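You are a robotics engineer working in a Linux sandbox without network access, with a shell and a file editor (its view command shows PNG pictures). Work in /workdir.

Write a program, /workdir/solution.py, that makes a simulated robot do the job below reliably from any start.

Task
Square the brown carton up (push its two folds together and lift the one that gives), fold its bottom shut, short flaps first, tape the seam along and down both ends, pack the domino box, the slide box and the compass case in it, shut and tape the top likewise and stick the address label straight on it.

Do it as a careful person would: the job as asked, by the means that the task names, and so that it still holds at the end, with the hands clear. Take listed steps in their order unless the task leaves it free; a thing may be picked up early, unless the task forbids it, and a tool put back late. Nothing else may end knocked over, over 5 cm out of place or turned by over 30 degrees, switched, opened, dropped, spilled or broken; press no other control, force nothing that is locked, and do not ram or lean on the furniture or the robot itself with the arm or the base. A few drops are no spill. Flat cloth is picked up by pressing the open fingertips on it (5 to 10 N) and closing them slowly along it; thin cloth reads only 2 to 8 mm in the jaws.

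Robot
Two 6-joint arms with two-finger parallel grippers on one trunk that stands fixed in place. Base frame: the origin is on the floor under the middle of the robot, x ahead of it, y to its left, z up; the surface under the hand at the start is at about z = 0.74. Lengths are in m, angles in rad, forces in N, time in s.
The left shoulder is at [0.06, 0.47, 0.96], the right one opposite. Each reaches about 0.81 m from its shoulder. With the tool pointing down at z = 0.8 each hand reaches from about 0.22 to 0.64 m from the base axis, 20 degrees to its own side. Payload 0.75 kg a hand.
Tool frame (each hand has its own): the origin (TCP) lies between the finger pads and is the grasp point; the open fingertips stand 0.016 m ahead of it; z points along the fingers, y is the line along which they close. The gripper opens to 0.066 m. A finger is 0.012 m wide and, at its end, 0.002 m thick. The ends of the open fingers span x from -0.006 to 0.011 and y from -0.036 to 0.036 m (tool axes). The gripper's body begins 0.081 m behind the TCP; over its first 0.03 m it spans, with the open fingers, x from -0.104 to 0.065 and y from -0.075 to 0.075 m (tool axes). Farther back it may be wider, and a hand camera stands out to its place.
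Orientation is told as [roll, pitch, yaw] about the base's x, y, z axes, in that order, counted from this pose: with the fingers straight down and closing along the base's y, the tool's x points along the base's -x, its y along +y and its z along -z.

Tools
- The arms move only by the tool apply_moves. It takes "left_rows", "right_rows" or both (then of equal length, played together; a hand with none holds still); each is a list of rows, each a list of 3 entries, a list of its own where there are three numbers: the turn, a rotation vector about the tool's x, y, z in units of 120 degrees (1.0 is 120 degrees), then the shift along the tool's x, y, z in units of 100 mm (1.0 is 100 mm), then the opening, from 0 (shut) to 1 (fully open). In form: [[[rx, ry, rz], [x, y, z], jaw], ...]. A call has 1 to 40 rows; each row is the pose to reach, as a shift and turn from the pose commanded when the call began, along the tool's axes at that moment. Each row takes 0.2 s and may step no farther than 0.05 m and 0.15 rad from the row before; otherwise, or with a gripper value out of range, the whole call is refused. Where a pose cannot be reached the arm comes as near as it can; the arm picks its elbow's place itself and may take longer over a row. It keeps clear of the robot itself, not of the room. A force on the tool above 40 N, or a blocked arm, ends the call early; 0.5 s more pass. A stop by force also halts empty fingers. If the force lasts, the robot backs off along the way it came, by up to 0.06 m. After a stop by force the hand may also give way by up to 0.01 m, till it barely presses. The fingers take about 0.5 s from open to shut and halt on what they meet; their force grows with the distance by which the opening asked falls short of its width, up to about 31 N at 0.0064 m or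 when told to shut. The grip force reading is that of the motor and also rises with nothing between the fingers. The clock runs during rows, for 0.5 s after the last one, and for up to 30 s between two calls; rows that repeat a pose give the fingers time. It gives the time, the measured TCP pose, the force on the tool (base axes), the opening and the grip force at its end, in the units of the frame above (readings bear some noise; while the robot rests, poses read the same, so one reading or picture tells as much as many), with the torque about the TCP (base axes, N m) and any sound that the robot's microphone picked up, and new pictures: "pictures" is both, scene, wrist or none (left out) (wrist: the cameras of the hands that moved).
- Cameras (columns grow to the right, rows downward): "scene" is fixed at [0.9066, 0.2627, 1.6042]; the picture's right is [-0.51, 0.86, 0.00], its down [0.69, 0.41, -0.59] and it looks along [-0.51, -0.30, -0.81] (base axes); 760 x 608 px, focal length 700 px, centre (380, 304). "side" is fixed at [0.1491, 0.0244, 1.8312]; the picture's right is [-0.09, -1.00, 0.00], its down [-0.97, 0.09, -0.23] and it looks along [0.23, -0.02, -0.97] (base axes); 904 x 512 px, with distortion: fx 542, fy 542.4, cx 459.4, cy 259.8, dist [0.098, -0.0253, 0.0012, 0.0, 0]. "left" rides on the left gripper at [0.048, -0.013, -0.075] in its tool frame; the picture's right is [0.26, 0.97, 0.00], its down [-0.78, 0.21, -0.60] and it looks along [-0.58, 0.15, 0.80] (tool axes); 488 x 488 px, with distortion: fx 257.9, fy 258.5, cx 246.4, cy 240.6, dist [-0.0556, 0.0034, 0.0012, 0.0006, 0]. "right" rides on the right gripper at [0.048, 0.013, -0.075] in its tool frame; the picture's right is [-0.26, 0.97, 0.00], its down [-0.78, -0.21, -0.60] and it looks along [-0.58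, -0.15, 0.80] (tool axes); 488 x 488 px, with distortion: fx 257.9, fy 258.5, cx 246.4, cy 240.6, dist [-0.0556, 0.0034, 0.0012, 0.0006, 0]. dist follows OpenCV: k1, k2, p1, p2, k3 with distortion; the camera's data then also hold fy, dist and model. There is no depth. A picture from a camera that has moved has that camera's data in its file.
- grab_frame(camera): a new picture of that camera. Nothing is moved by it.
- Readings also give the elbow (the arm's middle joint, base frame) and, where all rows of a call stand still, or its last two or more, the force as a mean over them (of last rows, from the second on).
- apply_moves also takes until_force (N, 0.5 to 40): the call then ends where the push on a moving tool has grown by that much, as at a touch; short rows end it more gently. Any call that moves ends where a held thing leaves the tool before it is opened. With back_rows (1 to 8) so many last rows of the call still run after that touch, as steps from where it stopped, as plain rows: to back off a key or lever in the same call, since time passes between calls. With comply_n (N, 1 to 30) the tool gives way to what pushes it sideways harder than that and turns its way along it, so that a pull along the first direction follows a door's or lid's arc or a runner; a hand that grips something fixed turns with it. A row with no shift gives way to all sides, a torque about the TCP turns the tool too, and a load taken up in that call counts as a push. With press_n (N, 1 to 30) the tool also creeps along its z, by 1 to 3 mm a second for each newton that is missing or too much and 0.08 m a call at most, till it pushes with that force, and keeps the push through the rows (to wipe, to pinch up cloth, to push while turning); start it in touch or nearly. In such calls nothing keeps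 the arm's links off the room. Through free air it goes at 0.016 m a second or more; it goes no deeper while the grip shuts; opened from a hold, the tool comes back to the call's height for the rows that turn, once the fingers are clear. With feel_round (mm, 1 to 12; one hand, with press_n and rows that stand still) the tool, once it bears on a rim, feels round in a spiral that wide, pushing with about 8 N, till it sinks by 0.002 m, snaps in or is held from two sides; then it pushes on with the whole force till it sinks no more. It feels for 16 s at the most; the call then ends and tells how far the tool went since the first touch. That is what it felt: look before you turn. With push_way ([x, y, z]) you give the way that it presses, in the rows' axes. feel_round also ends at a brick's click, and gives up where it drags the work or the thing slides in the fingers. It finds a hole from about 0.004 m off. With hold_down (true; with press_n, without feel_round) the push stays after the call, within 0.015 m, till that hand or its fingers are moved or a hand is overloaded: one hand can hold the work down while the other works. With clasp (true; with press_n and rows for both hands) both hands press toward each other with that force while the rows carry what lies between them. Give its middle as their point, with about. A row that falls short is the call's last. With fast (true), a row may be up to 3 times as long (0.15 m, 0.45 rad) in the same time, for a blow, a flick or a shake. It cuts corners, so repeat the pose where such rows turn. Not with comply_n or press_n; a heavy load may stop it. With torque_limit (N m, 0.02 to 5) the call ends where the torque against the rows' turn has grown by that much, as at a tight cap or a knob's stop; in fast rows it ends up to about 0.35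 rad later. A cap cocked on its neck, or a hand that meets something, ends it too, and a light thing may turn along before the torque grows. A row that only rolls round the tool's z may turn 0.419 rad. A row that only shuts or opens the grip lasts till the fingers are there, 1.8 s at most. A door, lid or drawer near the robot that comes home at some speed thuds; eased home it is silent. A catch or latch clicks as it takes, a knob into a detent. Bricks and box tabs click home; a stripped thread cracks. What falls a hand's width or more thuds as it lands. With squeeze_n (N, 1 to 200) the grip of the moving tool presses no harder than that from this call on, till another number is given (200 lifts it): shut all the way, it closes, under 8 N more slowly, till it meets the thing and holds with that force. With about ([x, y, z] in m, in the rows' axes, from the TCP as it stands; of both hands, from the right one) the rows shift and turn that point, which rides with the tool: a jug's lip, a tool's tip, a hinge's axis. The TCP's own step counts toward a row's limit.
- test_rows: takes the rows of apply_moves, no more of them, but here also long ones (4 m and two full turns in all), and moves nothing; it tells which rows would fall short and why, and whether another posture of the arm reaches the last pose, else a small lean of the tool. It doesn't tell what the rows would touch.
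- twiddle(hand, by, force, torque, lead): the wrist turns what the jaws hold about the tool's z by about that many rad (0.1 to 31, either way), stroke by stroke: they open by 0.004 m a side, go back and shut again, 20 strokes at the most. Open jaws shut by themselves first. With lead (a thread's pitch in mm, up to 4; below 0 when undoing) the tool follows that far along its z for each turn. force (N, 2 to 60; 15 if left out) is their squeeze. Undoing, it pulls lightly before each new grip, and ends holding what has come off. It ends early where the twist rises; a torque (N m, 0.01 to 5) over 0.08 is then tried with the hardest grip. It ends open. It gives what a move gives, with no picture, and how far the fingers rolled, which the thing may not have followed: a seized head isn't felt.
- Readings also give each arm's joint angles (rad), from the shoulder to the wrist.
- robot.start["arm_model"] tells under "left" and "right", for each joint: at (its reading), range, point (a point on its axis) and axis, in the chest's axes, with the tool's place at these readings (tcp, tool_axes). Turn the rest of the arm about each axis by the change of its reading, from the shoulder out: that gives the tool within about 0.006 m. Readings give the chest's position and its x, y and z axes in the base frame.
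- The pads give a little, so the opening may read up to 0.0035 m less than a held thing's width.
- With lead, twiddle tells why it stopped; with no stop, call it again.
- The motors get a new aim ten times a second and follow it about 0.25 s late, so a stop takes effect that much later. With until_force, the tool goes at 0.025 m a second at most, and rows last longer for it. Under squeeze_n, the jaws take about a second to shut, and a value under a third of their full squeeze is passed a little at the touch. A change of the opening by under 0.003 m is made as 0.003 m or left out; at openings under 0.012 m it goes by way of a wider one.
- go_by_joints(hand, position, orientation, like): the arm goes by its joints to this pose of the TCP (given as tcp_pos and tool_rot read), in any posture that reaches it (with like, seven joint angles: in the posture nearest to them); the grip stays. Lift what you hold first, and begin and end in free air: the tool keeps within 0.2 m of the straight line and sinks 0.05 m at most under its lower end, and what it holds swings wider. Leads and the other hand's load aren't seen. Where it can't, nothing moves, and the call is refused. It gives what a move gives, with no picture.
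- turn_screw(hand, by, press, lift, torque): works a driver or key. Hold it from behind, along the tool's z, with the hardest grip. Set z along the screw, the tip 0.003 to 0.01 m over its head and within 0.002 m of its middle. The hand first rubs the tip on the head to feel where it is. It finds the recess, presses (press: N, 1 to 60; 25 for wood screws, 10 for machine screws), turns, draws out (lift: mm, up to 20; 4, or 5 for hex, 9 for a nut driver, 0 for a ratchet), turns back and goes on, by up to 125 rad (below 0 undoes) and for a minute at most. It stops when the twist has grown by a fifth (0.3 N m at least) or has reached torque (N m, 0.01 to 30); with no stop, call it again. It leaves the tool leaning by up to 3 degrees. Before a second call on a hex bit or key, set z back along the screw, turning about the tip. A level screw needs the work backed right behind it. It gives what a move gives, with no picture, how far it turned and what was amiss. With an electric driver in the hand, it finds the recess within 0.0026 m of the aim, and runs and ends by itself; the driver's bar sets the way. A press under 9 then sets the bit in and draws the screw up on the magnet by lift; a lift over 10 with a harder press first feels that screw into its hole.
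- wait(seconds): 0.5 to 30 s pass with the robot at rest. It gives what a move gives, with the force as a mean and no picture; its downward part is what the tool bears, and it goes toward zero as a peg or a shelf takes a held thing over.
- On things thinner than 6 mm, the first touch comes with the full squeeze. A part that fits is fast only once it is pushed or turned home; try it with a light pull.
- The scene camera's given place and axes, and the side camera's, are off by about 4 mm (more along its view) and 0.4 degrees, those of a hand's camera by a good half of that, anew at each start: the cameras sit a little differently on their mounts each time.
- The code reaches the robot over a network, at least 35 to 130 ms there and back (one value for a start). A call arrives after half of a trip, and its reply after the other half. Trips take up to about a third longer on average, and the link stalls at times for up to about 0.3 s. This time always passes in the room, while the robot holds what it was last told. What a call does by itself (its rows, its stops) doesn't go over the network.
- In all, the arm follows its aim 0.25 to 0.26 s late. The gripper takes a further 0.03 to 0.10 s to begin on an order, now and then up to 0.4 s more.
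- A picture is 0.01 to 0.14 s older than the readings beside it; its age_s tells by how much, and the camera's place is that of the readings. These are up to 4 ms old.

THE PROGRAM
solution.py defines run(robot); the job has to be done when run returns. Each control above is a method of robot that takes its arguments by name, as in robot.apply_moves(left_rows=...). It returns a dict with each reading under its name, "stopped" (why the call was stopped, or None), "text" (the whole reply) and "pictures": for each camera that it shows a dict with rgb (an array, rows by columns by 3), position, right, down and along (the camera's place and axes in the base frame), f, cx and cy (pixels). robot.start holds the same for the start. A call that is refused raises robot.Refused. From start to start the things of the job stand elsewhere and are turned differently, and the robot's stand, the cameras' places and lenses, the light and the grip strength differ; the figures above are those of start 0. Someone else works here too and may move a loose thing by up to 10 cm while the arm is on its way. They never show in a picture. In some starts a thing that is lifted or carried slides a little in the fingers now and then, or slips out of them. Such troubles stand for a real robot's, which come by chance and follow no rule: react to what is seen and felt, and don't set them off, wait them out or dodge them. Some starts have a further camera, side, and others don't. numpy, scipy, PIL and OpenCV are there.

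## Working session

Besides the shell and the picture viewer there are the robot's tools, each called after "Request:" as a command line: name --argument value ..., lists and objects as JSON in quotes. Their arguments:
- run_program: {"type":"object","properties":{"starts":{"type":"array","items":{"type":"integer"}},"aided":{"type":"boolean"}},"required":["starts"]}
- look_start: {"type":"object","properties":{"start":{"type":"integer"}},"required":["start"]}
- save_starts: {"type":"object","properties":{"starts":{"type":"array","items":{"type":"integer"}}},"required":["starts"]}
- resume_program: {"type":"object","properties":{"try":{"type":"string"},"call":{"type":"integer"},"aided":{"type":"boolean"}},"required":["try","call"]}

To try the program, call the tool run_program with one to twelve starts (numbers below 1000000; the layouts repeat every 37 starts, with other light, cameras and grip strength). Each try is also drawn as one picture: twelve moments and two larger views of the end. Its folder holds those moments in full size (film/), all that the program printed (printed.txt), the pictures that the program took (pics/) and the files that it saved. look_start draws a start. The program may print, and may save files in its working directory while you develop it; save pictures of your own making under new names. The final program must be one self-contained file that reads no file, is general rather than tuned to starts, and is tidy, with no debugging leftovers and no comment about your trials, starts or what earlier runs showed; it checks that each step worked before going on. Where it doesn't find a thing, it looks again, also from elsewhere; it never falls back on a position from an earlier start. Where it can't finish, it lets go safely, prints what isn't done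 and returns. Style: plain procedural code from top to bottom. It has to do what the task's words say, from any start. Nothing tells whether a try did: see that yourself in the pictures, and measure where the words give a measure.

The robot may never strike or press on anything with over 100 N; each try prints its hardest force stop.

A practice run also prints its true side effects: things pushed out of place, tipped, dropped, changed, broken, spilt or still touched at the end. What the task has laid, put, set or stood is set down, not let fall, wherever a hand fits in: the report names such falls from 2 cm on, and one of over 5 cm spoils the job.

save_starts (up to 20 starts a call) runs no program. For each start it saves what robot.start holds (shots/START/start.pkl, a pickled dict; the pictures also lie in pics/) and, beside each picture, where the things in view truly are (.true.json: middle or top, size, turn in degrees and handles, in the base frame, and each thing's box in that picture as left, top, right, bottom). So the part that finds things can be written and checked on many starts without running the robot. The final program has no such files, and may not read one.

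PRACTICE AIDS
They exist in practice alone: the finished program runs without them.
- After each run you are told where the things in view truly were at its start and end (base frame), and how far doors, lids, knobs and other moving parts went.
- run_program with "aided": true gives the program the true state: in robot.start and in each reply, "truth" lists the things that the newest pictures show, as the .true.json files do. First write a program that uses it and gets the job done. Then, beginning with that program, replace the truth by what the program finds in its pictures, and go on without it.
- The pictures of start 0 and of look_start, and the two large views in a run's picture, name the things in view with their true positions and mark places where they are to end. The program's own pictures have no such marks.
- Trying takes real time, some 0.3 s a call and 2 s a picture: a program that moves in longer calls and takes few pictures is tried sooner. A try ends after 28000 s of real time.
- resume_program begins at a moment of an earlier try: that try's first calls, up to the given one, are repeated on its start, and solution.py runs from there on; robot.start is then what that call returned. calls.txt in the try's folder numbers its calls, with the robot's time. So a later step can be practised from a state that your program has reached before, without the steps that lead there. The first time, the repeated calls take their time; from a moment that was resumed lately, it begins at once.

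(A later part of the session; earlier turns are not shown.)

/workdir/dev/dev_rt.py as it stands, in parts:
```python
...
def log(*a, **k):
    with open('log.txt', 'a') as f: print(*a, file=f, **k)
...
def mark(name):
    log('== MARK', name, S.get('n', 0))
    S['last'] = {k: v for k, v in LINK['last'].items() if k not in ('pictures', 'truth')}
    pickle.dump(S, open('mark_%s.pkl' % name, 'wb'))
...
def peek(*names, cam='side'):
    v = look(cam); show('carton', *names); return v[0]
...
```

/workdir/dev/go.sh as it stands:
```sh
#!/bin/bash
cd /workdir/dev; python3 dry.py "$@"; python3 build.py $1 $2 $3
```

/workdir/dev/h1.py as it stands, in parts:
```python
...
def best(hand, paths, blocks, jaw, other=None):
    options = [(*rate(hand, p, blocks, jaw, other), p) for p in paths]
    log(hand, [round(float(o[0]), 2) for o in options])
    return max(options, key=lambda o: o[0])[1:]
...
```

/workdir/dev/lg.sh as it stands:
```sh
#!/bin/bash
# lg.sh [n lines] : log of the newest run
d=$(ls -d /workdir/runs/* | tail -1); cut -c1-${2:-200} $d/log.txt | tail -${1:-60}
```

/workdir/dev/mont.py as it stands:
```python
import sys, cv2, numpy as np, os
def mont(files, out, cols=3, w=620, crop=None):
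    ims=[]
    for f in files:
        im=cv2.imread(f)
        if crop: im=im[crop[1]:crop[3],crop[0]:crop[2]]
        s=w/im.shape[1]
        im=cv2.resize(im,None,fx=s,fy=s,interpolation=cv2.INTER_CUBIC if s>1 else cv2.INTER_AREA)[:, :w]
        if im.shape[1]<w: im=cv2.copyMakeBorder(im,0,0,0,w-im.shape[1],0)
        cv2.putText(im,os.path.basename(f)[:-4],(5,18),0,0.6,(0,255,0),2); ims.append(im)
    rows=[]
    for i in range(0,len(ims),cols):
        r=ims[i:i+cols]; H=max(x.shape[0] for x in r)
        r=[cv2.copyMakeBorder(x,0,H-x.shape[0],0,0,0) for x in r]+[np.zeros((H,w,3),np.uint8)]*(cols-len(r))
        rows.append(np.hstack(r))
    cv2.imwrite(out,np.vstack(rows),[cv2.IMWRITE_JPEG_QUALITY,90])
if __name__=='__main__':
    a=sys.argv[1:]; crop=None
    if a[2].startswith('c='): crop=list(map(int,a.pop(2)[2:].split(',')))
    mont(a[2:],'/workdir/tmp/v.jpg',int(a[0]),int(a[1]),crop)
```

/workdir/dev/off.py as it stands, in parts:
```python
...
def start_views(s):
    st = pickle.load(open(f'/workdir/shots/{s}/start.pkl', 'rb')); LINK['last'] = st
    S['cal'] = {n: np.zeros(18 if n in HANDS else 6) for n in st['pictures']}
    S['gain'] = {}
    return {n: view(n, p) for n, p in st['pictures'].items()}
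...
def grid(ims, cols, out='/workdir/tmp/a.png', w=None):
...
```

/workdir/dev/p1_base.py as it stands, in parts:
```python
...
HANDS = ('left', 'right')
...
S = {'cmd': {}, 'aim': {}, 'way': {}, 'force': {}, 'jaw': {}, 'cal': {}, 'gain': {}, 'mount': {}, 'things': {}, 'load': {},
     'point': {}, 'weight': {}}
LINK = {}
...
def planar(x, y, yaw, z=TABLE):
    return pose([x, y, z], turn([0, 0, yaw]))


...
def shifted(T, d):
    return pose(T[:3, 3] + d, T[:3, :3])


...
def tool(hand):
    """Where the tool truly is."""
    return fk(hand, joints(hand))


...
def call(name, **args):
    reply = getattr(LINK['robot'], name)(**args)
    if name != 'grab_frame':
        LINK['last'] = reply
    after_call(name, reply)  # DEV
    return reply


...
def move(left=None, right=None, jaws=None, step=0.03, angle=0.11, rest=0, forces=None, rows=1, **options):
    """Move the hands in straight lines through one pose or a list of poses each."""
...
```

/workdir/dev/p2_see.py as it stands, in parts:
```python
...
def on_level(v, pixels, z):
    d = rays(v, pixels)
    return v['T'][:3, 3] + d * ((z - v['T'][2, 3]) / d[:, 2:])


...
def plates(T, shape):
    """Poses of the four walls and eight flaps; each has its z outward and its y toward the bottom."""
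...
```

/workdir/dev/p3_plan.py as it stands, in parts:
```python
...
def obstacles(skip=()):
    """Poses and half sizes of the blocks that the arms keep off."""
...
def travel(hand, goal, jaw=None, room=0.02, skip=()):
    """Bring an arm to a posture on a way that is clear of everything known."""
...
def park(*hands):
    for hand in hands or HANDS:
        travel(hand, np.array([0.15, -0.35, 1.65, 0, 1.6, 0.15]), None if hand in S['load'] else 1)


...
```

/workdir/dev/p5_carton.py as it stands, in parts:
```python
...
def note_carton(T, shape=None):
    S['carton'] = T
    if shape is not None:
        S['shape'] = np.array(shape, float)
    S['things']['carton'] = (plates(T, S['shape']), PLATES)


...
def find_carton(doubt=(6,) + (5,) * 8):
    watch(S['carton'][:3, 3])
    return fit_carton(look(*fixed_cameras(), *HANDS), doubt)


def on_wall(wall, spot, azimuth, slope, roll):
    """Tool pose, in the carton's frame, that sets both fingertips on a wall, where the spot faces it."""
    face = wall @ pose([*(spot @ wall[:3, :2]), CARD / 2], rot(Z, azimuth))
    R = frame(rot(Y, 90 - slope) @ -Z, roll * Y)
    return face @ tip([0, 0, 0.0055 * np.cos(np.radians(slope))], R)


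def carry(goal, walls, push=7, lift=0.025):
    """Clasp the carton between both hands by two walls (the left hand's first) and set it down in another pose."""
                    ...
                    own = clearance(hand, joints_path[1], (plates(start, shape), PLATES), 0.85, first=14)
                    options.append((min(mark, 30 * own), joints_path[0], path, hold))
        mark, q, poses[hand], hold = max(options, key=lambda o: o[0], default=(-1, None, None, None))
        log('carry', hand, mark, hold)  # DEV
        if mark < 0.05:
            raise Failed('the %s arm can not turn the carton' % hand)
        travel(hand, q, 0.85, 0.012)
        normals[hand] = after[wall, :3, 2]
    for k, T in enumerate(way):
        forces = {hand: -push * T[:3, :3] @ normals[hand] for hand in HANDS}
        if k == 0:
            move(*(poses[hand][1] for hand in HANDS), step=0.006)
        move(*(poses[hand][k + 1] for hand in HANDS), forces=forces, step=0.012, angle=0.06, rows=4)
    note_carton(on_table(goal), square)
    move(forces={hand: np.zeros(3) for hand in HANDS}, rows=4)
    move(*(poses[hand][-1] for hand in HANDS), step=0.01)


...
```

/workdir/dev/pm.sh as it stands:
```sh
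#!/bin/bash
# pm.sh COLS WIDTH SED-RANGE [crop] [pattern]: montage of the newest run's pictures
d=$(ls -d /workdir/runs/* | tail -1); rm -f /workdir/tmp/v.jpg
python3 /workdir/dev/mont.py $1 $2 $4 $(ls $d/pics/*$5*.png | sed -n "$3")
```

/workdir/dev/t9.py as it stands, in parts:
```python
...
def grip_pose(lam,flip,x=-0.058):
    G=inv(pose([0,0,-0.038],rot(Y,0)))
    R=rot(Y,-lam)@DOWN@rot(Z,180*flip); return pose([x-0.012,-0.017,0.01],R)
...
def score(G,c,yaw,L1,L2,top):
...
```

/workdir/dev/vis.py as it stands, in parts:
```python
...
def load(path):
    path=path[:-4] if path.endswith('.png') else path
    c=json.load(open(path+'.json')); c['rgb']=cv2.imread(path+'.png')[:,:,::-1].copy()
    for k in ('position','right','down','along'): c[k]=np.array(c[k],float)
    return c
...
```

```bash
cd /workdir/dev; cat off.py; ls /workdir/shots/9 /workdir/shots/9/pics; python3 - <<'EOF'
import json,glob,numpy as np
for s in range(37):
    T={}
    for f in glob.glob(f'/workdir/shots/{s}/pics/*.true.json'):
        j=json.load(open(f)); j=j if isinstance(j,list) else j.get('things',j)
        for t in j: T[t['name']]=t
    g=lambda n:'%5.2f %5.2f %4.0f'%(*T[n]['centre'][:2],T[n]['yaw']) if n in T else '      ?         '
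    print('%2d'%s,' | '.join(g(n) for n in ('brown carton','blue tape gun','compass case','slide box','domino box','label feeder')), [n for n in T if not any(k in n for k in('carton','gun','compass','slide','domino','label'))])
EOF
```

```text
"""offline loader of the solution parts"""
import glob, os, pickle, json, sys
os.chdir('/workdir/dev')
for _f in sorted(glob.glob('/workdir/dev/p[0-9]*.py')) + ['/workdir/dev/dev_rt.py']:
    exec(compile(open(_f).read(), _f, 'exec'))
def log(*a, **k):
    if VERBOSE: print(*a, **k)
VERBOSE = True
def keep(*a): pass
def mark(*a): pass
def things(s):
    T = {}
    for c in ['scene', 'side', 'left', 'right']:
        f = f'/workdir/shots/{s}/pics/000_{c}.true.json'
        if os.path.exists(f):
            for t in json.load(open(f))['things']: T[t['name']] = t
    return T
def start_views(s):
    st = pickle.load(open(f'/workdir/shots/{s}/start.pkl', 'rb')); LINK['last'] = st
    S['cal'] = {n: np.zeros(18 if n in HANDS else 6) for n in st['pictures']}
    S['gain'] = {}
    return {n: view(n, p) for n, p in st['pictures'].items()}
def starts(): return sorted(int(x) for x in os.listdir('/workdir/shots'))
def grid(ims, cols, out='/workdir/tmp/a.png', w=None):
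    if w: ims = [cv2.resize(i, (w, int(i.shape[0] * w / i.shape[1])), interpolation=cv2.INTER_AREA if w < i.shape[1] else cv2.INTER_CUBIC) for i in ims]
    ims = [np.clip(i,0,255) for i in ims]
    ims = [i if i.ndim == 3 else np.dstack([i] * 3) for i in ims]
    W = max(i.shape[1] for i in ims); rows = []
    for k in range(0, len(ims), cols):
        r = ims[k:k + cols]; H = max(i.shape[0] for i in r)
        r = [cv2.copyMakeBorder(i.astype(np.uint8), 0, H - i.shape[0], 0, W - i.shape[1], 0) for i in r] + [np.zeros((H, W, 3), np.uint8)] * (cols - len(r))
        rows.append(np.hstack(r))
    cv2.imwrite(out, np.vstack(rows)[:, :, ::-1])
def draw(v, poses, outline=None, window=3):
    im = np.clip(v['rgb'],0,255).astype(np.uint8)
    body, local, outward, along, colour = (outline or carton_outline)(poses, v, window)
    P = np.einsum('nij,nj->ni', poses[body, :3, :3], local) + poses[body, :3, 3]
    O, A = (np.einsum('nij,nj->ni', poses[body, :3, :3], a) for a in (outward, along))
    if len(P):
        px, n, found, shown = find_edges(v, P, O, A, colour, window); uv = project(v, P)
        good = found & (np.linalg.norm(px - uv, axis=1) < 1.5)
        for p, g in zip(uv, good): cv2.circle(im, tuple(np.round(p * 8).astype(int).tolist()), 10, (0, 255, 0) if g else (255, 0, 255), -1, cv2.LINE_AA, 3)
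    return im
/workdir/shots/9:
pics
start.pkl

/workdir/shots/9/pics:
000_left.json
000_left.png
000_left.true.json
000_right.json
000_right.png
000_right.true.json
000_scene.json
000_scene.png
000_scene.true.json
000_side.json
000_side.png
000_side.true.json
 0  0.46  0.03 -105 |  0.43 -0.36   11 |  0.45 -0.52 -160 |  0.31  0.18 -107 |  0.45  0.29 -109 |  0.59  0.25 -120 []
 1  0.50  0.22  -90 |  0.50 -0.15   10 |  0.52 -0.28    5 |  0.38  0.39  -97 |  0.48  0.44 -108 |  0.61  0.46  -90 []
 2  0.35  0.15  -88 |  0.40 -0.25   10 |  0.36 -0.40  -28 |  0.33  0.32 -177 |  0.36  0.45   27 |  0.51  0.36  -90 []
 3       ?          |       ?          |  0.31 -0.45   -3 |  0.32  0.25   13 |  0.39  0.35  162 |  0.57  0.29 -112 []
 4  0.43  0.03 -118 |  0.47 -0.27    9 |  0.36 -0.44   19 |  0.34  0.27   23 |  0.36  0.36 -173 |  0.51  0.29  -99 []
 5  0.38  0.13  -98 |       ?          |  0.38 -0.43 -137 |  0.31  0.30 -168 |  0.36  0.41   30 |       ?          []
 6  0.38  0.14  -89 |  0.41 -0.20   10 |  0.43 -0.37  -38 |  0.27  0.36  -32 |  0.30  0.49  138 |  0.54  0.38 -111 []
 7  0.45  0.07  -90 |  0.45 -0.30   10 |  0.44 -0.41    0 |  0.34  0.24  113 |  0.47  0.41 -172 |  0.56  0.31  -90 []
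 8  0.47  0.08  -91 |  0.49 -0.29   14 |  0.61 -0.45  128 |  0.34  0.25  -75 |  0.44  0.32 -117 |  0.63  0.33  -94 []
 9  0.45  0.07  -90 |  0.45 -0.30   10 |  0.49 -0.45 -164 |  0.28  0.27  -89 |  0.40  0.38  126 |  0.56  0.31  -90 []
10  0.37  0.11  -82 |  0.45 -0.22    9 |  0.43 -0.37 -165 |  0.47  0.32  -11 |  0.39  0.44   22 |       ?          []
11  0.40  0.12  -98 |       ?          |  0.47 -0.43  -83 |  0.30  0.34  101 |  0.51  0.40   35 |  0.65  0.32  -88 []
12  0.45  0.12  -90 |       ?          |  0.52 -0.40  123 |  0.32  0.30    9 |  0.43  0.34   72 |  0.56  0.36  -90 []
13  0.40  0.19  -92 |  0.47 -0.18   -8 |  0.40 -0.34   -3 |  0.33  0.42  134 |  0.34  0.54   -7 |  0.56  0.50 -102 []
14  0.44  0.17  -97 |  0.48 -0.18    6 |  0.52 -0.33   85 |  0.42  0.34   -4 |  0.42  0.46  -40 |  0.65  0.39  -83 []
15  0.39  0.12  -72 |       ?          |  0.36 -0.42  -56 |  0.44  0.32  -40 |  0.37  0.43   12 |  0.60  0.34  -63 []
16  0.40  0.02  -90 |  0.40 -0.35   10 |  0.47 -0.49  -97 |  0.25  0.19  130 |  0.36  0.31  155 |  0.51  0.26  -90 []
17  0.36  0.06  -74 |  0.45 -0.30    9 |  0.49 -0.44  135 |  0.32  0.25  171 |  0.45  0.35   58 |  0.63  0.27  -79 []
18  0.37  0.08  -82 |  0.51 -0.27    0 |  0.34 -0.39  167 |  0.42  0.30    0 |  0.36  0.43   12 |       ?          []
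19  0.45  0.12  -90 |  0.45 -0.25   10 |  0.44 -0.44  -67 |  0.33  0.30 -150 |  0.33  0.41    1 |  0.56  0.36  -90 []
20  0.41  0.19  -80 |  0.45 -0.17   29 |  0.51 -0.38 -166 |  0.37  0.37    7 |  0.40  0.47  175 |  0.57  0.39 -109 []
21  0.46  0.02  -95 |  0.46 -0.33   14 |  0.40 -0.50  -71 |  0.36  0.18    1 |  0.34  0.33  118 |  0.53  0.28  -77 []
22  0.45  0.17  -90 |  0.45 -0.20   10 |  0.36 -0.36   26 |  0.42  0.35 -145 |  0.30  0.35 -110 |  0.56  0.41  -90 []
23  0.46  0.11  -99 |       ?          |  0.43 -0.38  -34 |  0.33  0.29   25 |  0.46  0.36   96 |  0.62  0.32  -84 []
24  0.50  0.02 -106 |  0.48 -0.33   15 |  0.51 -0.49  -35 |  0.53  0.25   79 |  0.36  0.37  169 |  0.66  0.33  -89 []
25  0.50  0.17  -90 |  0.50 -0.20   10 |  0.49 -0.37 -151 |  0.40  0.34   44 |  0.41  0.45    1 |  0.61  0.41  -90 []
26  0.47  0.15 -114 |  0.51 -0.14   12 |  0.53 -0.32   39 |  0.41  0.40  -32 |  0.49  0.52  -35 |  0.68  0.44  -66 []
27  0.45  0.12  -90 |  0.45 -0.25   10 |  0.38 -0.42  157 |  0.33  0.29  147 |  0.36  0.45  -20 |  0.56  0.36  -90 []
28  0.41  0.13  -78 |  0.45 -0.23   16 |  0.50 -0.40  141 |  0.39  0.30   13 |  0.34  0.43 -173 |  0.56  0.40  -70 []
29  0.46  0.14 -101 |       ?          |  0.36 -0.39  118 |  0.48  0.36  -99 |  0.46  0.50 -163 |  0.65  0.41  -93 []
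30  0.49  0.12  -97 |  0.46 -0.24    8 |  0.45 -0.38  -91 |  0.29  0.23  -89 |  0.33  0.37   84 |  0.49  0.39 -106 ['yellow t-shirt']
31  0.45  0.12  -90 |  0.45 -0.25   10 |  0.47 -0.40   92 |  0.47  0.46    0 |  0.35  0.36   11 |  0.56  0.36  -90 []
32  0.45  0.12  -90 |  0.45 -0.25   10 |  0.38 -0.40 -170 |  0.40  0.33  -26 |  0.36  0.45  -20 |  0.56  0.36  -90 []
33  0.45  0.07 -127 |  0.44 -0.25    1 |  0.39 -0.38   -2 |  0.40  0.30  -28 |  0.41  0.42 -158 |  0.60  0.32  -86 []
34  0.45  0.07  -90 |  0.45 -0.30   10 |  0.43 -0.48 -152 |  0.33  0.25  160 |  0.37  0.37   -2 |  0.56  0.31  -90 []
35  0.47  0.12  -83 |  0.46 -0.23   16 |  0.48 -0.40  -19 |  0.34  0.31   59 |  0.36  0.42 -177 |  0.57  0.35  -73 []
36  0.45  0.12  -90 |  0.45 -0.25   10 |  0.51 -0.40  -40 |  0.32  0.32   99 |  0.36  0.44 -164 |  0.56  0.36  -90 []
```

```bash
cd /workdir/dev; python3 - <<'EOF'
exec(open('/workdir/dev/off.py').read())
V=start_views(0); print(on_level(V['scene'],[[582,68],[556,68],[608,68]],0.83))
ims=[start_views(s)[c]['rgb'] for s,c in ((0,'side'),(9,'side'),(9,'scene'),(26,'scene'))]
grid(ims,2,'/workdir/tmp/a.png',760)
EOF
```

```text
[[-0.2218  0.0168  0.83  ]
 [-0.1976 -0.0237  0.83  ]
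 [-0.2459  0.0574  0.83  ]]
```

View /workdir/tmp/a.png

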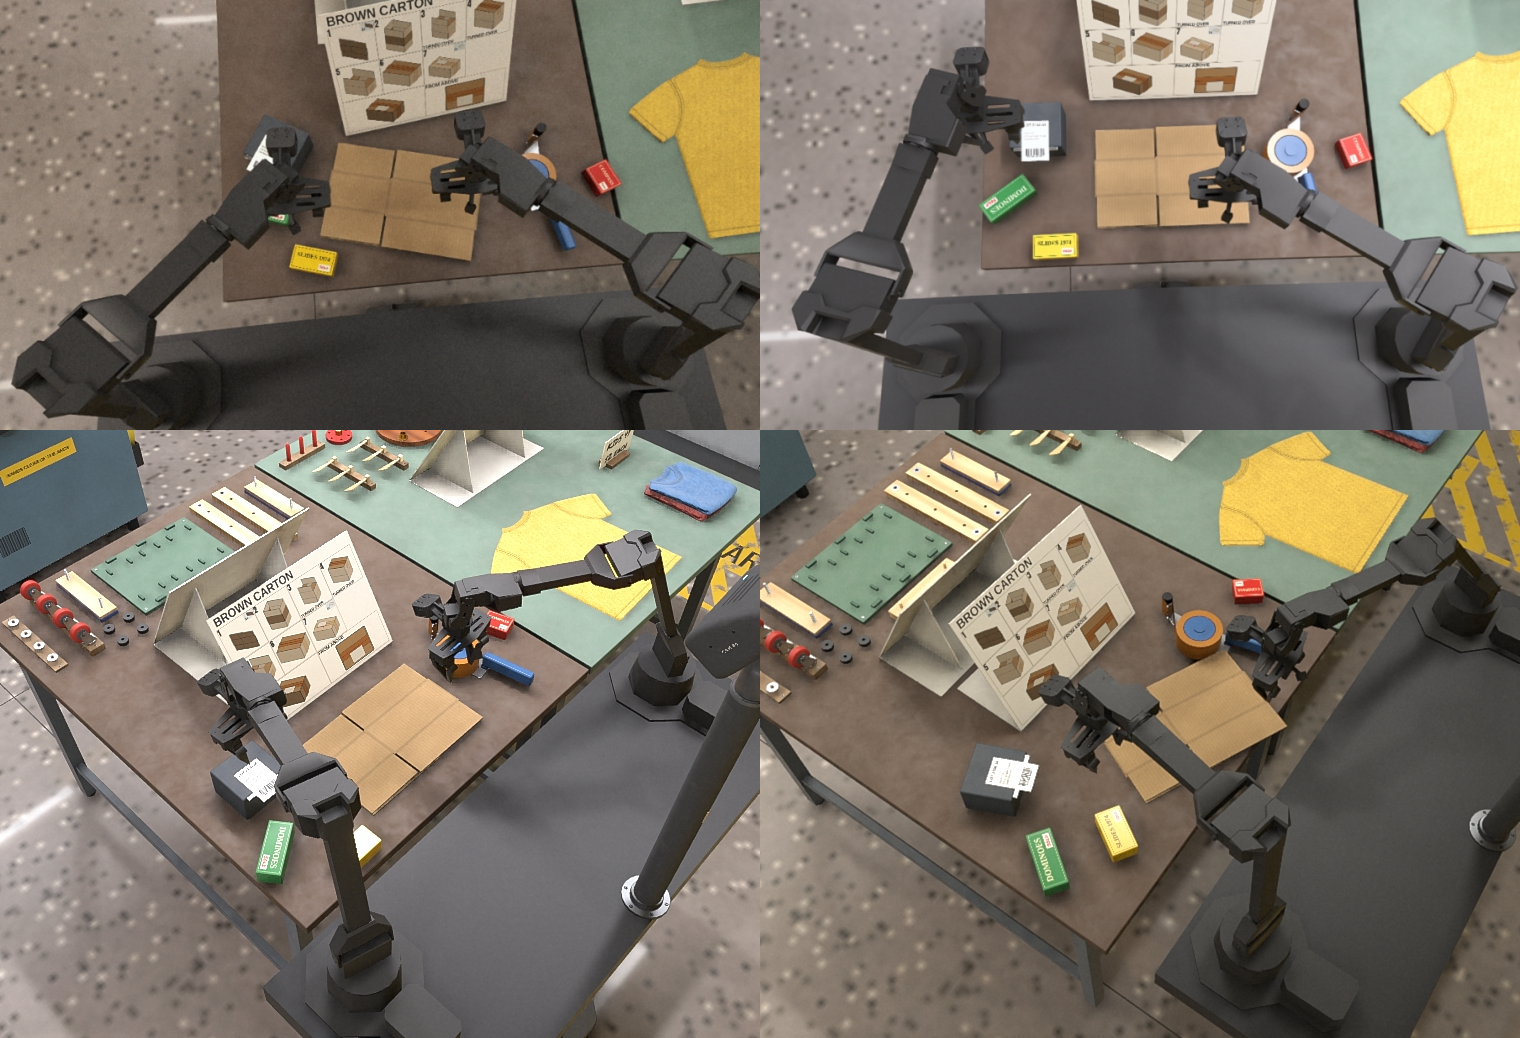

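```bash
cd /workdir/dev; cat > t10.py <<'EOF'
src=open('t9.py').read().split('G33=')[0]; exec(src)
ys=(-0.1,-0.07,-0.04,-0.01,0.02,0.05)
for lam,flip in ((15,1),(25,1),(35,1),(45,1),(55,1),(25,0),(45,0),(55,0)):
  G=grip_pose(lam,flip)
  print('lam',lam,'flip',flip,' (cols y=',ys,'; x=0.36 | 0.39| 0.42)')
  for yaw in (120,130,140,150,160,170,180,190,200):
        r=[[min(max(score(G,(x,y),yaw,L1,56,top) for L1 in (-20,0)) for top in (0.843,0.915)) for y in ys] for x in (0.36,0.39,0.42)]
        if np.max(r)>0.1: print('  %3d'%yaw,' | '.join(' '.join('%2d'%np.degrees(v) if v>0 else ' .' for v in row) for row in r))
EOF
python3 t10.py
```

```text
lam 15 flip 1  (cols y= (-0.1, -0.07, -0.04, -0.01, 0.02, 0.05) ; x=0.36 | 0.39| 0.42)
  120  .  6  .  .  .  . |  .  .  .  .  .  . |  .  .  .  .  .  .
  180  .  9 10 10 10  . |  . 12 12 11 11  . | 16 17 12  .  .  .
  190  8 13 16  9  .  . | 10  9  .  .  .  . |  .  .  .  .  .  .
lam 25 flip 1  (cols y= (-0.1, -0.07, -0.04, -0.01, 0.02, 0.05) ; x=0.36 | 0.39| 0.42)
lam 35 flip 1  (cols y= (-0.1, -0.07, -0.04, -0.01, 0.02, 0.05) ; x=0.36 | 0.39| 0.42)
  130 14  .  .  .  .  . | 13  .  .  .  .  . | 13  .  .  .  .  .
  140 13 13 14  .  .  . | 15 14 15  4  .  . | 15 16 16  8  .  .
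  150 11 13 15 17 17 10 | 10 12 13 16 18 15 | 10 11 13 15 18 17
  160  .  . 10 11 13 15 |  .  .  8 12 14 16 |  .  4  6  9 11  1
  170  .  .  .  .  6  8 |  .  .  .  .  .  . |  .  .  .  .  .  .
lam 45 flip 1  (cols y= (-0.1, -0.07, -0.04, -0.01, 0.02, 0.05) ; x=0.36 | 0.39| 0.42)
  140 27 21  .  .  .  . | 28 22  .  .  .  . | 29 23  .  .  .  .
  150 27 28 29 23  0  . | 26 27 29 24  8  . | 25 27 27 25 12  .
  160 24 24 25 26 26 14 | 24 22 24 23 11  . | 18 20 17  3  .  .
  170 16 17 18 17  .  . | 16 16 11  .  .  . | 11  .  .  .  .  .
  180 11 12  .  .  .  . |  4  .  .  .  .  . |  .  .  .  .  .  .
lam 55 flip 1  (cols y= (-0.1, -0.07, -0.04, -0.01, 0.02, 0.05) ; x=0.36 | 0.39| 0.42)
  140 17  .  .  .  .  . | 20  .  .  .  .  . | 22  .  .  .  .  .
  150 34 29 22  .  .  . | 36 31 25  .  .  . | 30 24 14  .  .  .
  160 36 33 26 15  .  . | 29 21 10  .  .  . | 13  .  .  .  .  .
  170 26 18  4  .  .  . | 10  .  .  .  .  . |  .  .  .  .  .  .
  180  6  .  .  .  .  . |  .  .  .  .  .  . |  .  .  .  .  .  .
lam 25 flip 0  (cols y= (-0.1, -0.07, -0.04, -0.01, 0.02, 0.05) ; x=0.36 | 0.39| 0.42)
lam 45 flip 0  (cols y= (-0.1, -0.07, -0.04, -0.01, 0.02, 0.05) ; x=0.36 | 0.39| 0.42)
lam 55 flip 0  (cols y= (-0.1, -0.07, -0.04, -0.01, 0.02, 0.05) ; x=0.36 | 0.39| 0.42)
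```

```bash
cd /workdir/dev; cat > x21.py <<'EOF'
def experiment(robot):
    LINK['quiet'] = True
    note_carton(planar(0.351, 0.007, np.radians(-92.3), 0.8635), np.radians([90, 53, 88, 53, 88, 0, 0, 0, 0]))
    S['things'].pop('unknown', None)
    gun=planar(0.450,-0.3025,np.radians(10),0.769); S['things']['gun'] = ([gun], [np.array([0.155, 0.063, 0.03])])
    P = plates(S['carton'], S['shape']); walls = sorted((1, 3), key=lambda k: -P[k][1, 3])
    park('right')
    LINK['quiet'] = False
    carry(planar(0.375, -0.035, np.radians(157 - 180), 0.8635), walls, lift=0)
    LINK['quiet'] = True
    peek(); find_carton(); move(jaws={'left': 1}); mark('turned')
EOF
./go.sh x21.py 035 loose v | tail -8 | cut -c1-200;  python3 dry.py x21.py 035 loose v | grep carry
```

```text
#249 t=27 | l [0.27 0.015 0.876] e[16 4 -2] r[ 0.1 -0.4 1.7] F[0 0 0] w56.1 | r [ 0.464 -0.074 0.869] e[-23 21 -7] r[-0.3 0.9 3.6] F[0 0 0] w56.1 
#250 t=29 | l [0.253 0.014 0.87 ] e[-1 3 -8] r[1.1 0.1 0. ] F[0 0 0] w56.1 | r [ 0.489 -0.095 0.876] e[2 0 0] r[ 0. -0.2 -0.2] F[0 0 0] w56.1 
#251 t=30 | l [0.226 0.024 0.882] e[-1 1 4] r[-0.4 0. 0.1] F[0 0 0] w56.1 | r [ 0.515 -0.108 0.871] e[ 0 -1 -6] r[-0.2 0.5 0. ] F[0 0 0] w56.1 
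#253 t=35 | l [0.26 0.155 1.027] e[-2 2 2] r[-0.2 -0.2 0. ] F[0 0 0] w66.0 
#254 t=41 | r [ 0.252 -0.212 1.034] e[-2 -2 1] r[ 0.2 -0.1 0.2] F[0 0 0] w66.0 
#259 t=42 | l [0.26 0.155 1.027] e[-2 2 2] r[-0.2 -0.2 0. ] F[0 0 0] w66.0 
dry ok, t=42
resume 035_start9 call 236
carry left 0.29032722539882116 (array([-0.   ,  0.   ,  0.007]), 60, 60, 1)
carry right 0.09859209159229826 (array([-0.   ,  0.   ,  0.007]), 150, 40, 1)
```

Request:
resume_program --try "035_start9" --call 236 --aided true

```text
start 9: the program ran to its end; ended at 625 s after 23 calls; force stops 0; side effects: none; picture: runs/040_start9/film.png
truly, at the start (base frame, m): brown carton middle [0.45, 0.067, 0.742], turned -90.0 degrees; domino box middle [0.402, 0.382, 0.758], turned 126.0 degrees; brown carton inside top [0.408, 0.067, 0.818], turned -90.0 degrees; slide box middle [0.284, 0.271, 0.758], turned -89.0 degrees; compass case middle [0.492, -0.448, 0.755], turned -164.0 degrees; address label middle [0.526, 0.308, 0.815], turned -90.0 degrees; brown carton back bottom flap middle [0.364, -0.082, 0.751], turned to 0.0 degrees (shut 90.0, open 0.0); label feeder middle [0.561, 0.307, 0.777], turned -90.0 degrees; brown carton back wall middle [0.45, -0.082, 0.751], turned to 178.0 degrees (shut 90.0, open 0.0); brown carton front bottom flap middle [0.364, 0.067, 0.742], turned to 0.0 degrees (shut 90.0, open 0.0); brown carton back top flap middle [0.536, -0.082, 0.751], turned to 0.0 degrees (shut 90.0, open 0.0); brown carton left bottom flap middle [0.368, 0.103, 0.748], turned to 0.0 degrees (shut 90.0, open 0.0); blue tape gun middle [0.454, -0.304, 0.769], turned 10.0 degrees; brown carton left wall middle [0.45, 0.103, 0.748], turned to 2.0 degrees (shut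 90.0, open 0.0); brown carton front top flap middle [0.536, 0.067, 0.742], turned to 0.0 degrees (shut 90.0, open 0.0); brown carton left top flap middle [0.532, 0.103, 0.748], turned to 0.0 degrees (shut 90.0, open 0.0)
truly, at the end (base frame, m): brown carton middle [0.372, -0.046, 0.864], turned -28.0 degrees; domino box middle [0.402, 0.382, 0.758], turned 126.0 degrees; brown carton inside top [0.408, 0.022, 0.906], turned -28.0 degrees; slide box middle [0.284, 0.271, 0.758], turned -89.0 degrees; compass case middle [0.492, -0.448, 0.755], turned -164.0 degrees; address label middle [0.526, 0.308, 0.815], turned -90.0 degrees; brown carton left bottom flap middle [0.342, 0.056, 0.91], turned to 87.1 degrees (shut 90.0, open 0.0); brown carton left wall middle [0.309, 0.074, 0.864], turned to 89.9 degrees (shut 90.0, open 0.0); brown carton back bottom flap middle [0.429, 0.063, 0.935], turned to 52.3 degrees (shut 90.0, open 0.0); brown carton front bottom flap middle [0.386, -0.019, 0.935], turned to 52.3 degrees (shut 90.0, open 0.0); brown carton back wall middle [0.443, 0.09, 0.864], turned to 90.1 degrees (shut 90.0, open 0.0); brown carton left top flap middle [0.309, 0.074, 0.782], turned to 0.0 degrees (shut 90.0, open 0.0); brown carton right bottom flap middle [0.473, -0.012, 0.91], turned to 87.1 degrees (shut 90.0, open 0.0); brown carton back top flap middle [0.443, 0.089, 0.778], turned to 1.0 degrees (shut 90.0, open 0.0); brown carton front top flap middle [0.372, -0.047, 0.778], turned to -0.9 degrees (shut 90.0, open 0.0); brown carton right wall middle [0.507, -0.03, 0.864], turned to 89.9 degrees (shut 90.0, open 0.0)
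truly, parts that move: brown carton back bottom flap turns from 90 (shut) to 0 (open) degrees: 0 at the start, 0 to 52.6 on the way, 52.3 at the end; brown carton back wall turns from 90 (shut) to 0 (open) degrees: 178 at the start, 90.1 to 178 on the way, 90.1 at the end; brown carton front bottom flap turns from 90 (shut) to 0 (open) degrees: 0 at the start, 0 to 52.6 on the way, 52.3 at the end; brown carton back top flap turns from 90 (shut) to 0 (open) degrees: 0 at the start, 0 to 1 on the way, 1 at the end; brown carton left bottom flap turns from 90 (shut) to 0 (open) degrees: 0 at the start, 0 to 87.2 on the way, 87.1 at the end; brown carton left wall turns from 90 (shut) to 0 (open) degrees: 2 at the start, 2 to 89.9 on the way, 89.9 at the end; brown carton front top flap turns from 90 (shut) to 0 (open) degrees: 0 at the start, -1.6 to 0 on the way, -0.9 at the end; brown carton left top flap turns from 90 (shut) to 0 (open) degrees: 0 at the start, 0 to 0 on the way, 0 at the end
```

```bash
cd /workdir/dev; ./lg.sh 100 190; d=$(ls -d /workdir/runs/* | tail -1); python3 mont.py 4 390 $(ls $d/film/*.png | sed -n '3,10p')
```

```text
carry left 0.29032722539882116 (array([-0.   ,  0.   ,  0.007]), 60, 60, 1)
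#238 t=590 | l [0.352 0.157 0.876] e[ 0 0 -3] r[ 0.5 -0.1 0. ] F[0 0 2] w56.0
carry right 0.09859209159229826 (array([-0.   ,  0.   ,  0.007]), 150, 40, 1)
#239 t=595 | r [ 0.332 -0.14 0.874] e[-1 0 -3] r[-0.6 0.4 0. ] F[1 2 1] w55.9
#240 t=597 | l [0.352 0.138 0.876] e[ 0 1 -2] r[0.1 0.3 0. ] F[-2 1 1] w56.0 | r [ 0.334 -0.12 0.874] e[ 0 -1 -3] r[-0.3 0.1 -0.1] F[-1 -2 1] w55.9
#241 t=598 | l [0.352 0.137 0.876] e[ 1 1 -2] r[0.1 0.5 0.2] F[ 0 8 -1] w56.0 | r [ 0.334 -0.119 0.874] e[-1 0 -3] r[-0.3 0.6 -0.2] F[-2 -9 -2] w55.9
#242 t=600 | l [0.353 0.137 0.877] e[ 1 0 -2] r[0.1 0.3 0.2] F[ 0 8 -1] w56.0 | r [ 0.334 -0.119 0.874] e[ 0 0 -3] r[-0.1 0.6 -0.2] F[-1 -8 -2] w55.9
#243 t=601 | l [0.332 0.128 0.88 ] e[3 2 1] r[ 0.3 -0.4 0.1] F[ 1 5 -1] w56.0 | r [ 0.363 -0.126 0.876] e[-1 1 -1] r[-0.2 0.4 -0.3] F[ -1 -10 2] w55.9
#244 t=602 | l [0.31 0.112 0.879] e[1 0 0] r[-0.1 0.1 -0. ] F[-1 6 -3] w56.0 | r [ 0.393 -0.13 0.877] e[ 0 0 -1] r[-0.2 0.3 -0.4] F[ 1 -9 1] w55.9
#245 t=604 | l [0.289 0.094 0.877] e[-1 1 -2] r[ 0.4 0.2 -0.2] F[-4 10 2] w56.0 | r [ 0.42 -0.127 0.876] e[-1 1 -2] r[-0.1 0.3 -0.4] F[ 1 -7 1] w55.9
#246 t=605 | l [0.275 0.07 0.877] e[ 1 2 -2] r[ 0.3 0.3 -0.1] F[-6 10 1] w56.0 | r [ 0.446 -0.12 0.877] e[ 0 1 -1] r[-0.3 0.2 -0.4] F[ 2 -7 1] w55.9
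#247 t=607 | l [0.263 0.042 0.878] e[ 1 1 -1] r[ 0.4 0.2 -0.2] F[-6 7 1] w56.0 | r [ 0.469 -0.109 0.877] e[1 1 0] r[ 0. 0. -0.4] F[ 3 -6 2] w55.9
#248 t=608 | l [0.259 0.014 0.879] e[5 3 0] r[-0.6 0.4 1.1] F[-5 7 1] w56.0 | r [ 0.488 -0.097 0.877] e[ 1 -2 0] r[-0.3 0.3 -0.5] F[ 1 -5 1] w55.7
#249 t=610 | l [0.259 0.015 0.877] e[ 5 4 -1] r[-0.4 0.3 1.2] F[-7 8 1] w56.0 | r [ 0.488 -0.097 0.876] e[ 1 -1 0] r[-0.3 0.4 -0.5] F[ 2 -5 1] w55.7
#250 t=611 | l [0.254 0.012 0.876] e[ 0 1 -2] r[-0.1 0.3 0.3] F[0 0 1] w56.0 | r [ 0.488 -0.096 0.877] e[1 0 1] r[-0.2 -0.4 0. ] F[-3 -2 1] w55.9
#251 t=612 | l [0.227 0.023 0.877] e[1 0 0] r[0.2 0.2 0. ] F[-1 -4 -3] w56.0 | r [ 0.515 -0.107 0.877] e[0 0 0] r[-0. -0.4 0. ] F[-7 -3 2] w55.9
     C [0.372, -0.046, 0.864] yaw -28.0 tilt 90 corner 90 90 bottom 52,87,52,87 top -1,-0,?,0
  FIT [0.404 0.022 0.864] yaw -27.9 shape [90 55 90 52 86 -2  0  0  0] match 0.77 edges 126/151 99/130 105/153 71/115
      err mean [-3.2  0.6 -0.6] max dev [1.1 1.1 1.3]
     C [0.372, -0.046, 0.864] yaw -28.0 tilt 90 corner 90 90 bottom 52,87,52,87 top -1,?,1,0
== MARK turned 259
```

View /workdir/tmp/v.jpg

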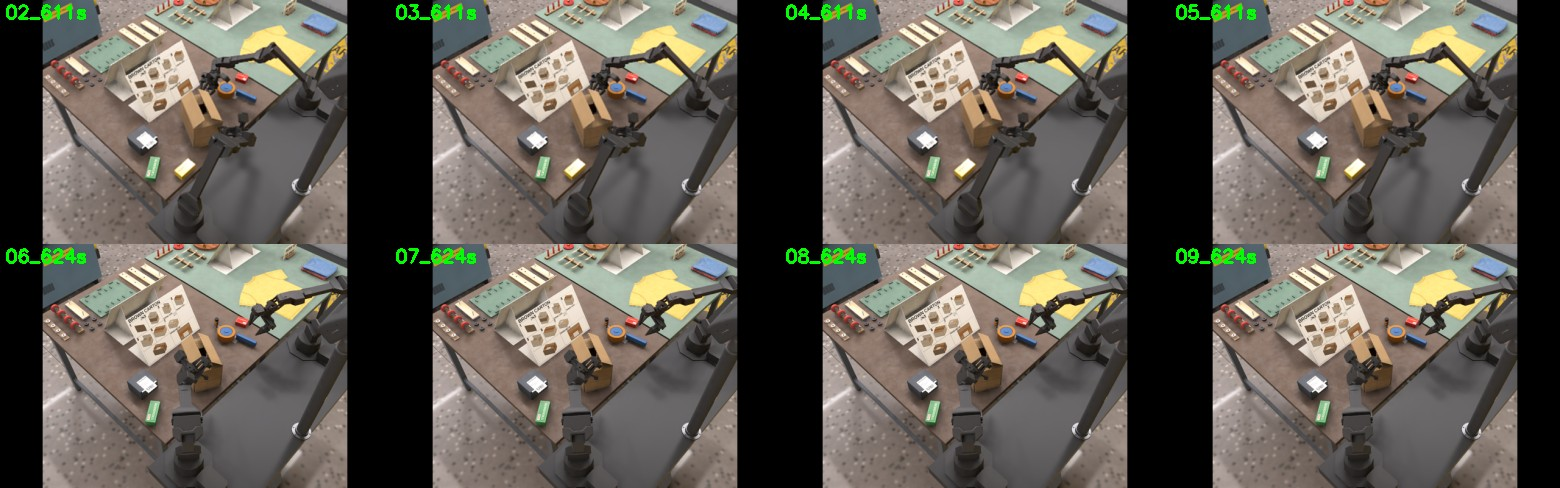

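```bash
cd /workdir/dev; python3 - <<'EOF'
s=open('p5_carton.py').read()
s=s.replace("""forces=forces, step=0.012, angle=0.06, rows=4)
""","""forces=forces, step=0.012, angle=0.06, rows=4)
        if LINK.get('film'): peek()  # DEV
""")
s=s.replace("""    for k, T in enumerate(way):
        forces =""","""    if LINK.get('film'): peek()  # DEV
    for k, T in enumerate(way):
        forces =""")
open('p5_carton.py','w').write(s)
s=open('x21.py').read()
s=s.replace("    park('right')\n","    peek(); park('right'); peek(); LINK['film'] = 1\n").replace("    LINK['quiet'] = False\n","")
open('x21.py','w').write(s)
EOF
./go.sh x21.py 035 loose
```

```text
dry ok, t=42
resume 035_start9 call 236
```

Request:
resume_program --try "035_start9" --call 236 --aided true

```text
start 9: the program ran to its end; ended at 627 s after 35 calls; force stops 0; side effects: none; picture: runs/041_start9/film.png
truly, at the start (base frame, m): brown carton middle [0.45, 0.067, 0.742], turned -90.0 degrees; domino box middle [0.402, 0.382, 0.758], turned 126.0 degrees; brown carton inside top [0.408, 0.067, 0.818], turned -90.0 degrees; slide box middle [0.284, 0.271, 0.758], turned -89.0 degrees; compass case middle [0.492, -0.448, 0.755], turned -164.0 degrees; address label middle [0.526, 0.308, 0.815], turned -90.0 degrees; brown carton back bottom flap middle [0.364, -0.082, 0.751], turned to 0.0 degrees (shut 90.0, open 0.0); label feeder middle [0.561, 0.307, 0.777], turned -90.0 degrees; brown carton back wall middle [0.45, -0.082, 0.751], turned to 178.0 degrees (shut 90.0, open 0.0); brown carton front bottom flap middle [0.364, 0.067, 0.742], turned to 0.0 degrees (shut 90.0, open 0.0); brown carton back top flap middle [0.536, -0.082, 0.751], turned to 0.0 degrees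 (shut 90.0, open 0.0); brown carton left bottom flap middle [0.368, 0.103, 0.748], turned to 0.0 degrees (shut 90.0, open 0.0); blue tape gun middle [0.454, -0.304, 0.769], turned 10.0 degrees; brown carton left wall middle [0.45, 0.103, 0.748], turned to 2.0 degrees (shut 90.0, open 0.0); brown carton front top flap middle [0.536, 0.067, 0.742], turned to 0.0 degrees (shut 90.0, open 0.0); brown carton left top flap middle [0.532, 0.103, 0.748], turned to 0.0 degrees (shut 90.0, open 0.0)
truly, at the end (base frame, m): brown carton middle [0.374, -0.042, 0.864], turned -28.0 degrees; domino box middle [0.402, 0.382, 0.758], turned 126.0 degrees; brown carton inside top [0.41, 0.025, 0.906], turned -28.0 degrees; slide box middle [0.284, 0.271, 0.758], turned -89.0 degrees; compass case middle [0.492, -0.448, 0.755], turned -164.0 degrees; address label middle [0.526, 0.308, 0.815], turned -90.0 degrees; brown carton left bottom flap middle [0.345, 0.06, 0.91], turned to 87.1 degrees (shut 90.0, open 0.0); brown carton left wall middle [0.311, 0.078, 0.864], turned to 89.9 degrees (shut 90.0, open 0.0); brown carton back bottom flap middle [0.432, 0.067, 0.935], turned to 52.3 degrees (shut 90.0, open 0.0); brown carton front bottom flap middle [0.388, -0.016, 0.935], turned to 52.3 degrees (shut 90.0, open 0.0); brown carton back wall middle [0.446, 0.093, 0.864], turned to 90.1 degrees (shut 90.0, open 0.0); brown carton left top flap middle [0.311, 0.078, 0.782], turned to 0.0 degrees (shut 90.0, open 0.0); brown carton right bottom flap middle [0.475, -0.009, 0.91], turned to 87.1 degrees (shut 90.0, open 0.0); brown carton back top flap middle [0.445, 0.093, 0.778], turned to 1.0 degrees (shut 90.0, open 0.0); brown carton front top flap middle [0.373, -0.043,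 0.778], turned to -0.9 degrees (shut 90.0, open 0.0); brown carton right wall middle [0.509, -0.027, 0.864], turned to 89.9 degrees (shut 90.0, open 0.0)
truly, parts that move: brown carton back bottom flap turns from 90 (shut) to 0 (open) degrees: 0 at the start, 0 to 52.6 on the way, 52.3 at the end; brown carton back wall turns from 90 (shut) to 0 (open) degrees: 178 at the start, 90.1 to 178 on the way, 90.1 at the end; brown carton front bottom flap turns from 90 (shut) to 0 (open) degrees: 0 at the start, 0 to 52.6 on the way, 52.3 at the end; brown carton back top flap turns from 90 (shut) to 0 (open) degrees: 0 at the start, 0 to 1 on the way, 1 at the end; brown carton left bottom flap turns from 90 (shut) to 0 (open) degrees: 0 at the start, 0 to 87.2 on the way, 87.1 at the end; brown carton left wall turns from 90 (shut) to 0 (open) degrees: 2 at the start, 2 to 89.9 on the way, 89.9 at the end; brown carton front top flap turns from 90 (shut) to 0 (open) degrees: 0 at the start, -1.6 to 0 on the way, -0.9 at the end; brown carton left top flap turns from 90 (shut) to 0 (open) degrees: 0 at the start, 0 to 0 on the way, 0 at the end
```

```bash
cd /workdir/dev; ./lg.sh 100 190; ./pm.sh 4 390 '1,12p' c=280,110,660,330 side
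```

```text
     C [0.278, 0.009, 0.864] yaw -92.0 tilt 90 corner 90 90 bottom 53,87,53,87 top -2,-0,?,0
     C [0.278, 0.009, 0.864] yaw -92.0 tilt 90 corner 90 90 bottom 53,87,53,87 top -2,?,1,0
carry left 0.29032722539882116 (array([-0.   ,  0.   ,  0.007]), 60, 60, 1)
carry right 0.09859209159229826 (array([-0.   ,  0.   ,  0.007]), 150, 40, 1)
     C [0.278, 0.009, 0.864] yaw -92.0 tilt 90 corner 90 90 bottom 53,87,53,87 top -2,-0,?,0
     C [0.279, 0.01, 0.864] yaw -92.0 tilt 90 corner 90 90 bottom 52,87,52,87 top -1,-0,?,0
     C [0.279, 0.01, 0.864] yaw -92.0 tilt 90 corner 90 90 bottom 52,87,52,87 top -1,-0,?,0
     C [0.284, -0.012, 0.864] yaw -81.0 tilt 90 corner 90 90 bottom 52,87,52,87 top -1,-0,?,0
     C [0.29, -0.035, 0.864] yaw -69.0 tilt 90 corner 90 90 bottom 52,87,52,87 top -1,-0,?,0
     C [0.312, -0.047, 0.864] yaw -58.0 tilt 90 corner 90 90 bottom 52,87,52,87 top -1,-0,?,0
     C [0.337, -0.052, 0.864] yaw -46.0 tilt 90 corner 90 90 bottom 52,87,52,87 top -1,-0,?,0
     C [0.356, -0.05, 0.864] yaw -37.0 tilt 90 corner 90 90 bottom 52,87,52,87 top -1,-0,?,0
     C [0.375, -0.043, 0.864] yaw -28.0 tilt 90 corner 90 90 bottom 52,87,52,87 top -1,-0,?,0
     C [0.375, -0.043, 0.864] yaw -28.0 tilt 90 corner 90 90 bottom 52,87,52,87 top -1,-0,?,0
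     C [0.374, -0.042, 0.864] yaw -28.0 tilt 90 corner 90 90 bottom 52,87,52,87 top -1,-0,?,0
  FIT [0.407 0.026 0.864] yaw -28.1 shape [90 55 90 52 86 -2  0  0  0] match 0.77 edges 127/150 102/123 103/153 70/122
      err mean [-3.   0.4 -0.6] max dev [0.8 1.  1.5]
     C [0.374, -0.042, 0.864] yaw -28.0 tilt 90 corner 90 90 bottom 52,87,52,87 top -1,?,1,0
== MARK turned 271
```

View /workdir/tmp/v.jpg

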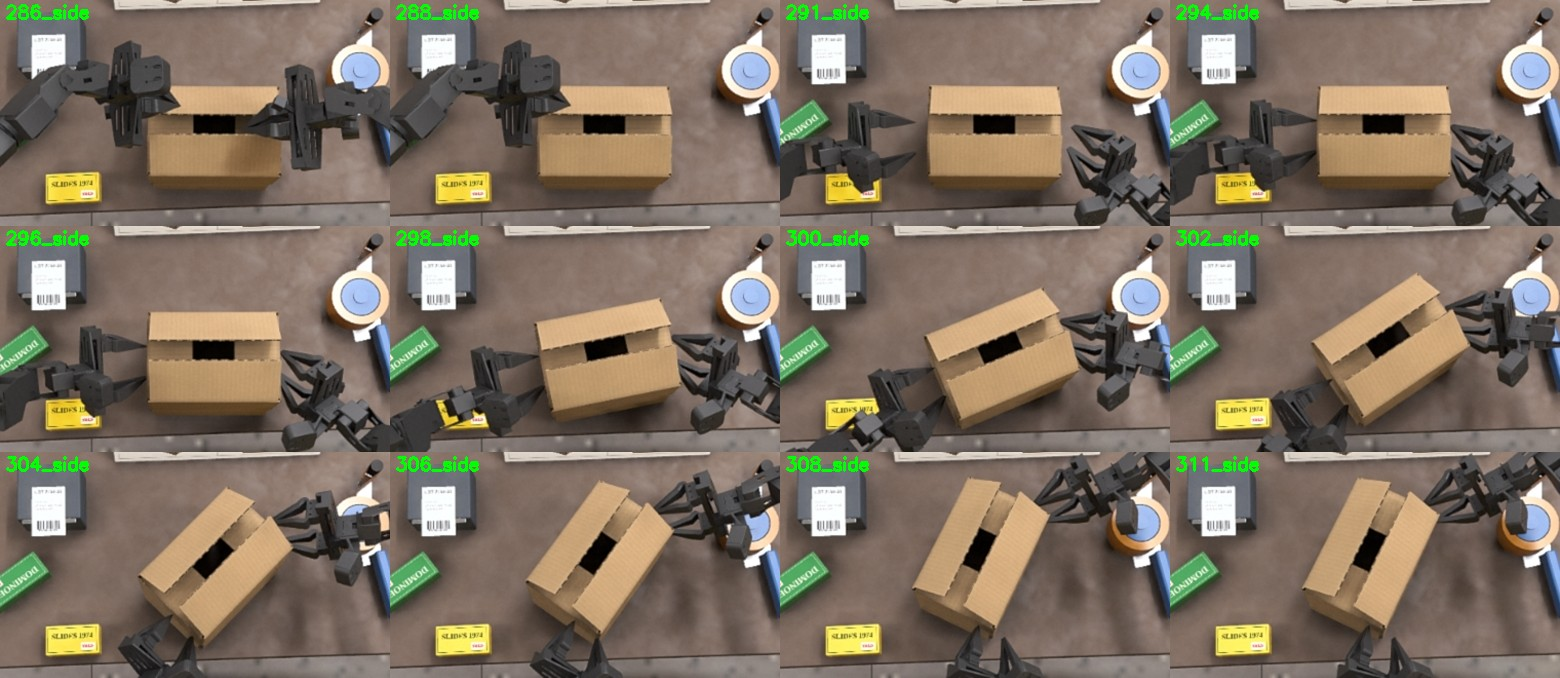

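```bash
cd /workdir/dev; cat > x22.py <<'EOF'
def experiment(robot):
    LINK['quiet'] = True
    note_carton(planar(0.351, 0.007, np.radians(-92.3), 0.8635), np.radians([90, 53, 88, 53, 88, 0, 0, 0, 0]))
    S['things'].pop('unknown', None)
    T = S['carton']; P = plates(np.eye(4), S['shape']); walls = sorted((1, 3), key=lambda k: -(T @ P[k])[1, 3])
    n = {h: (T @ P[w])[:3, 2] for h, w in zip(HANDS, walls)}
    park('right')
    for slope, push in ((45, 7), (45, 15), (70, 10)):
        log('slope', slope, 'push', push)
        H = {}
        for h, w in zip(HANDS, walls):
            q, p = best(h, [[shifted(T @ on_wall(P[w], np.zeros(3), 90, slope, r), d * n[h]) for d in (0.025, 0)] for r in (1, -1)], obstacles(['carton']), 0.85)
            travel(h, q[0], 0.85, 0.01); H[h] = p[1]
        move(*(H[h] for h in HANDS), step=0.006); move(forces={h: -push * n[h] for h in HANDS}, rows=4); peek()
        move(*(shifted(H[h], 0.04 * Z) for h in HANDS), step=0.006); peek(); log(tool('left')[:3, 3] - H['left'][:3, 3])
        for _ in range(2): call('wait', seconds=4); peek()
        move(*(shifted(H[h], 0.0 * Z) for h in HANDS), step=0.006); move(forces={h: 0 * Z for h in HANDS}, rows=4)
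        move(*(shifted(H[h], 0.025 * n[h]) for h in HANDS), step=0.01); peek()
EOF
./go.sh x22.py 035 loose
```

```text
dry ok, t=67
resume 035_start9 call 236
```

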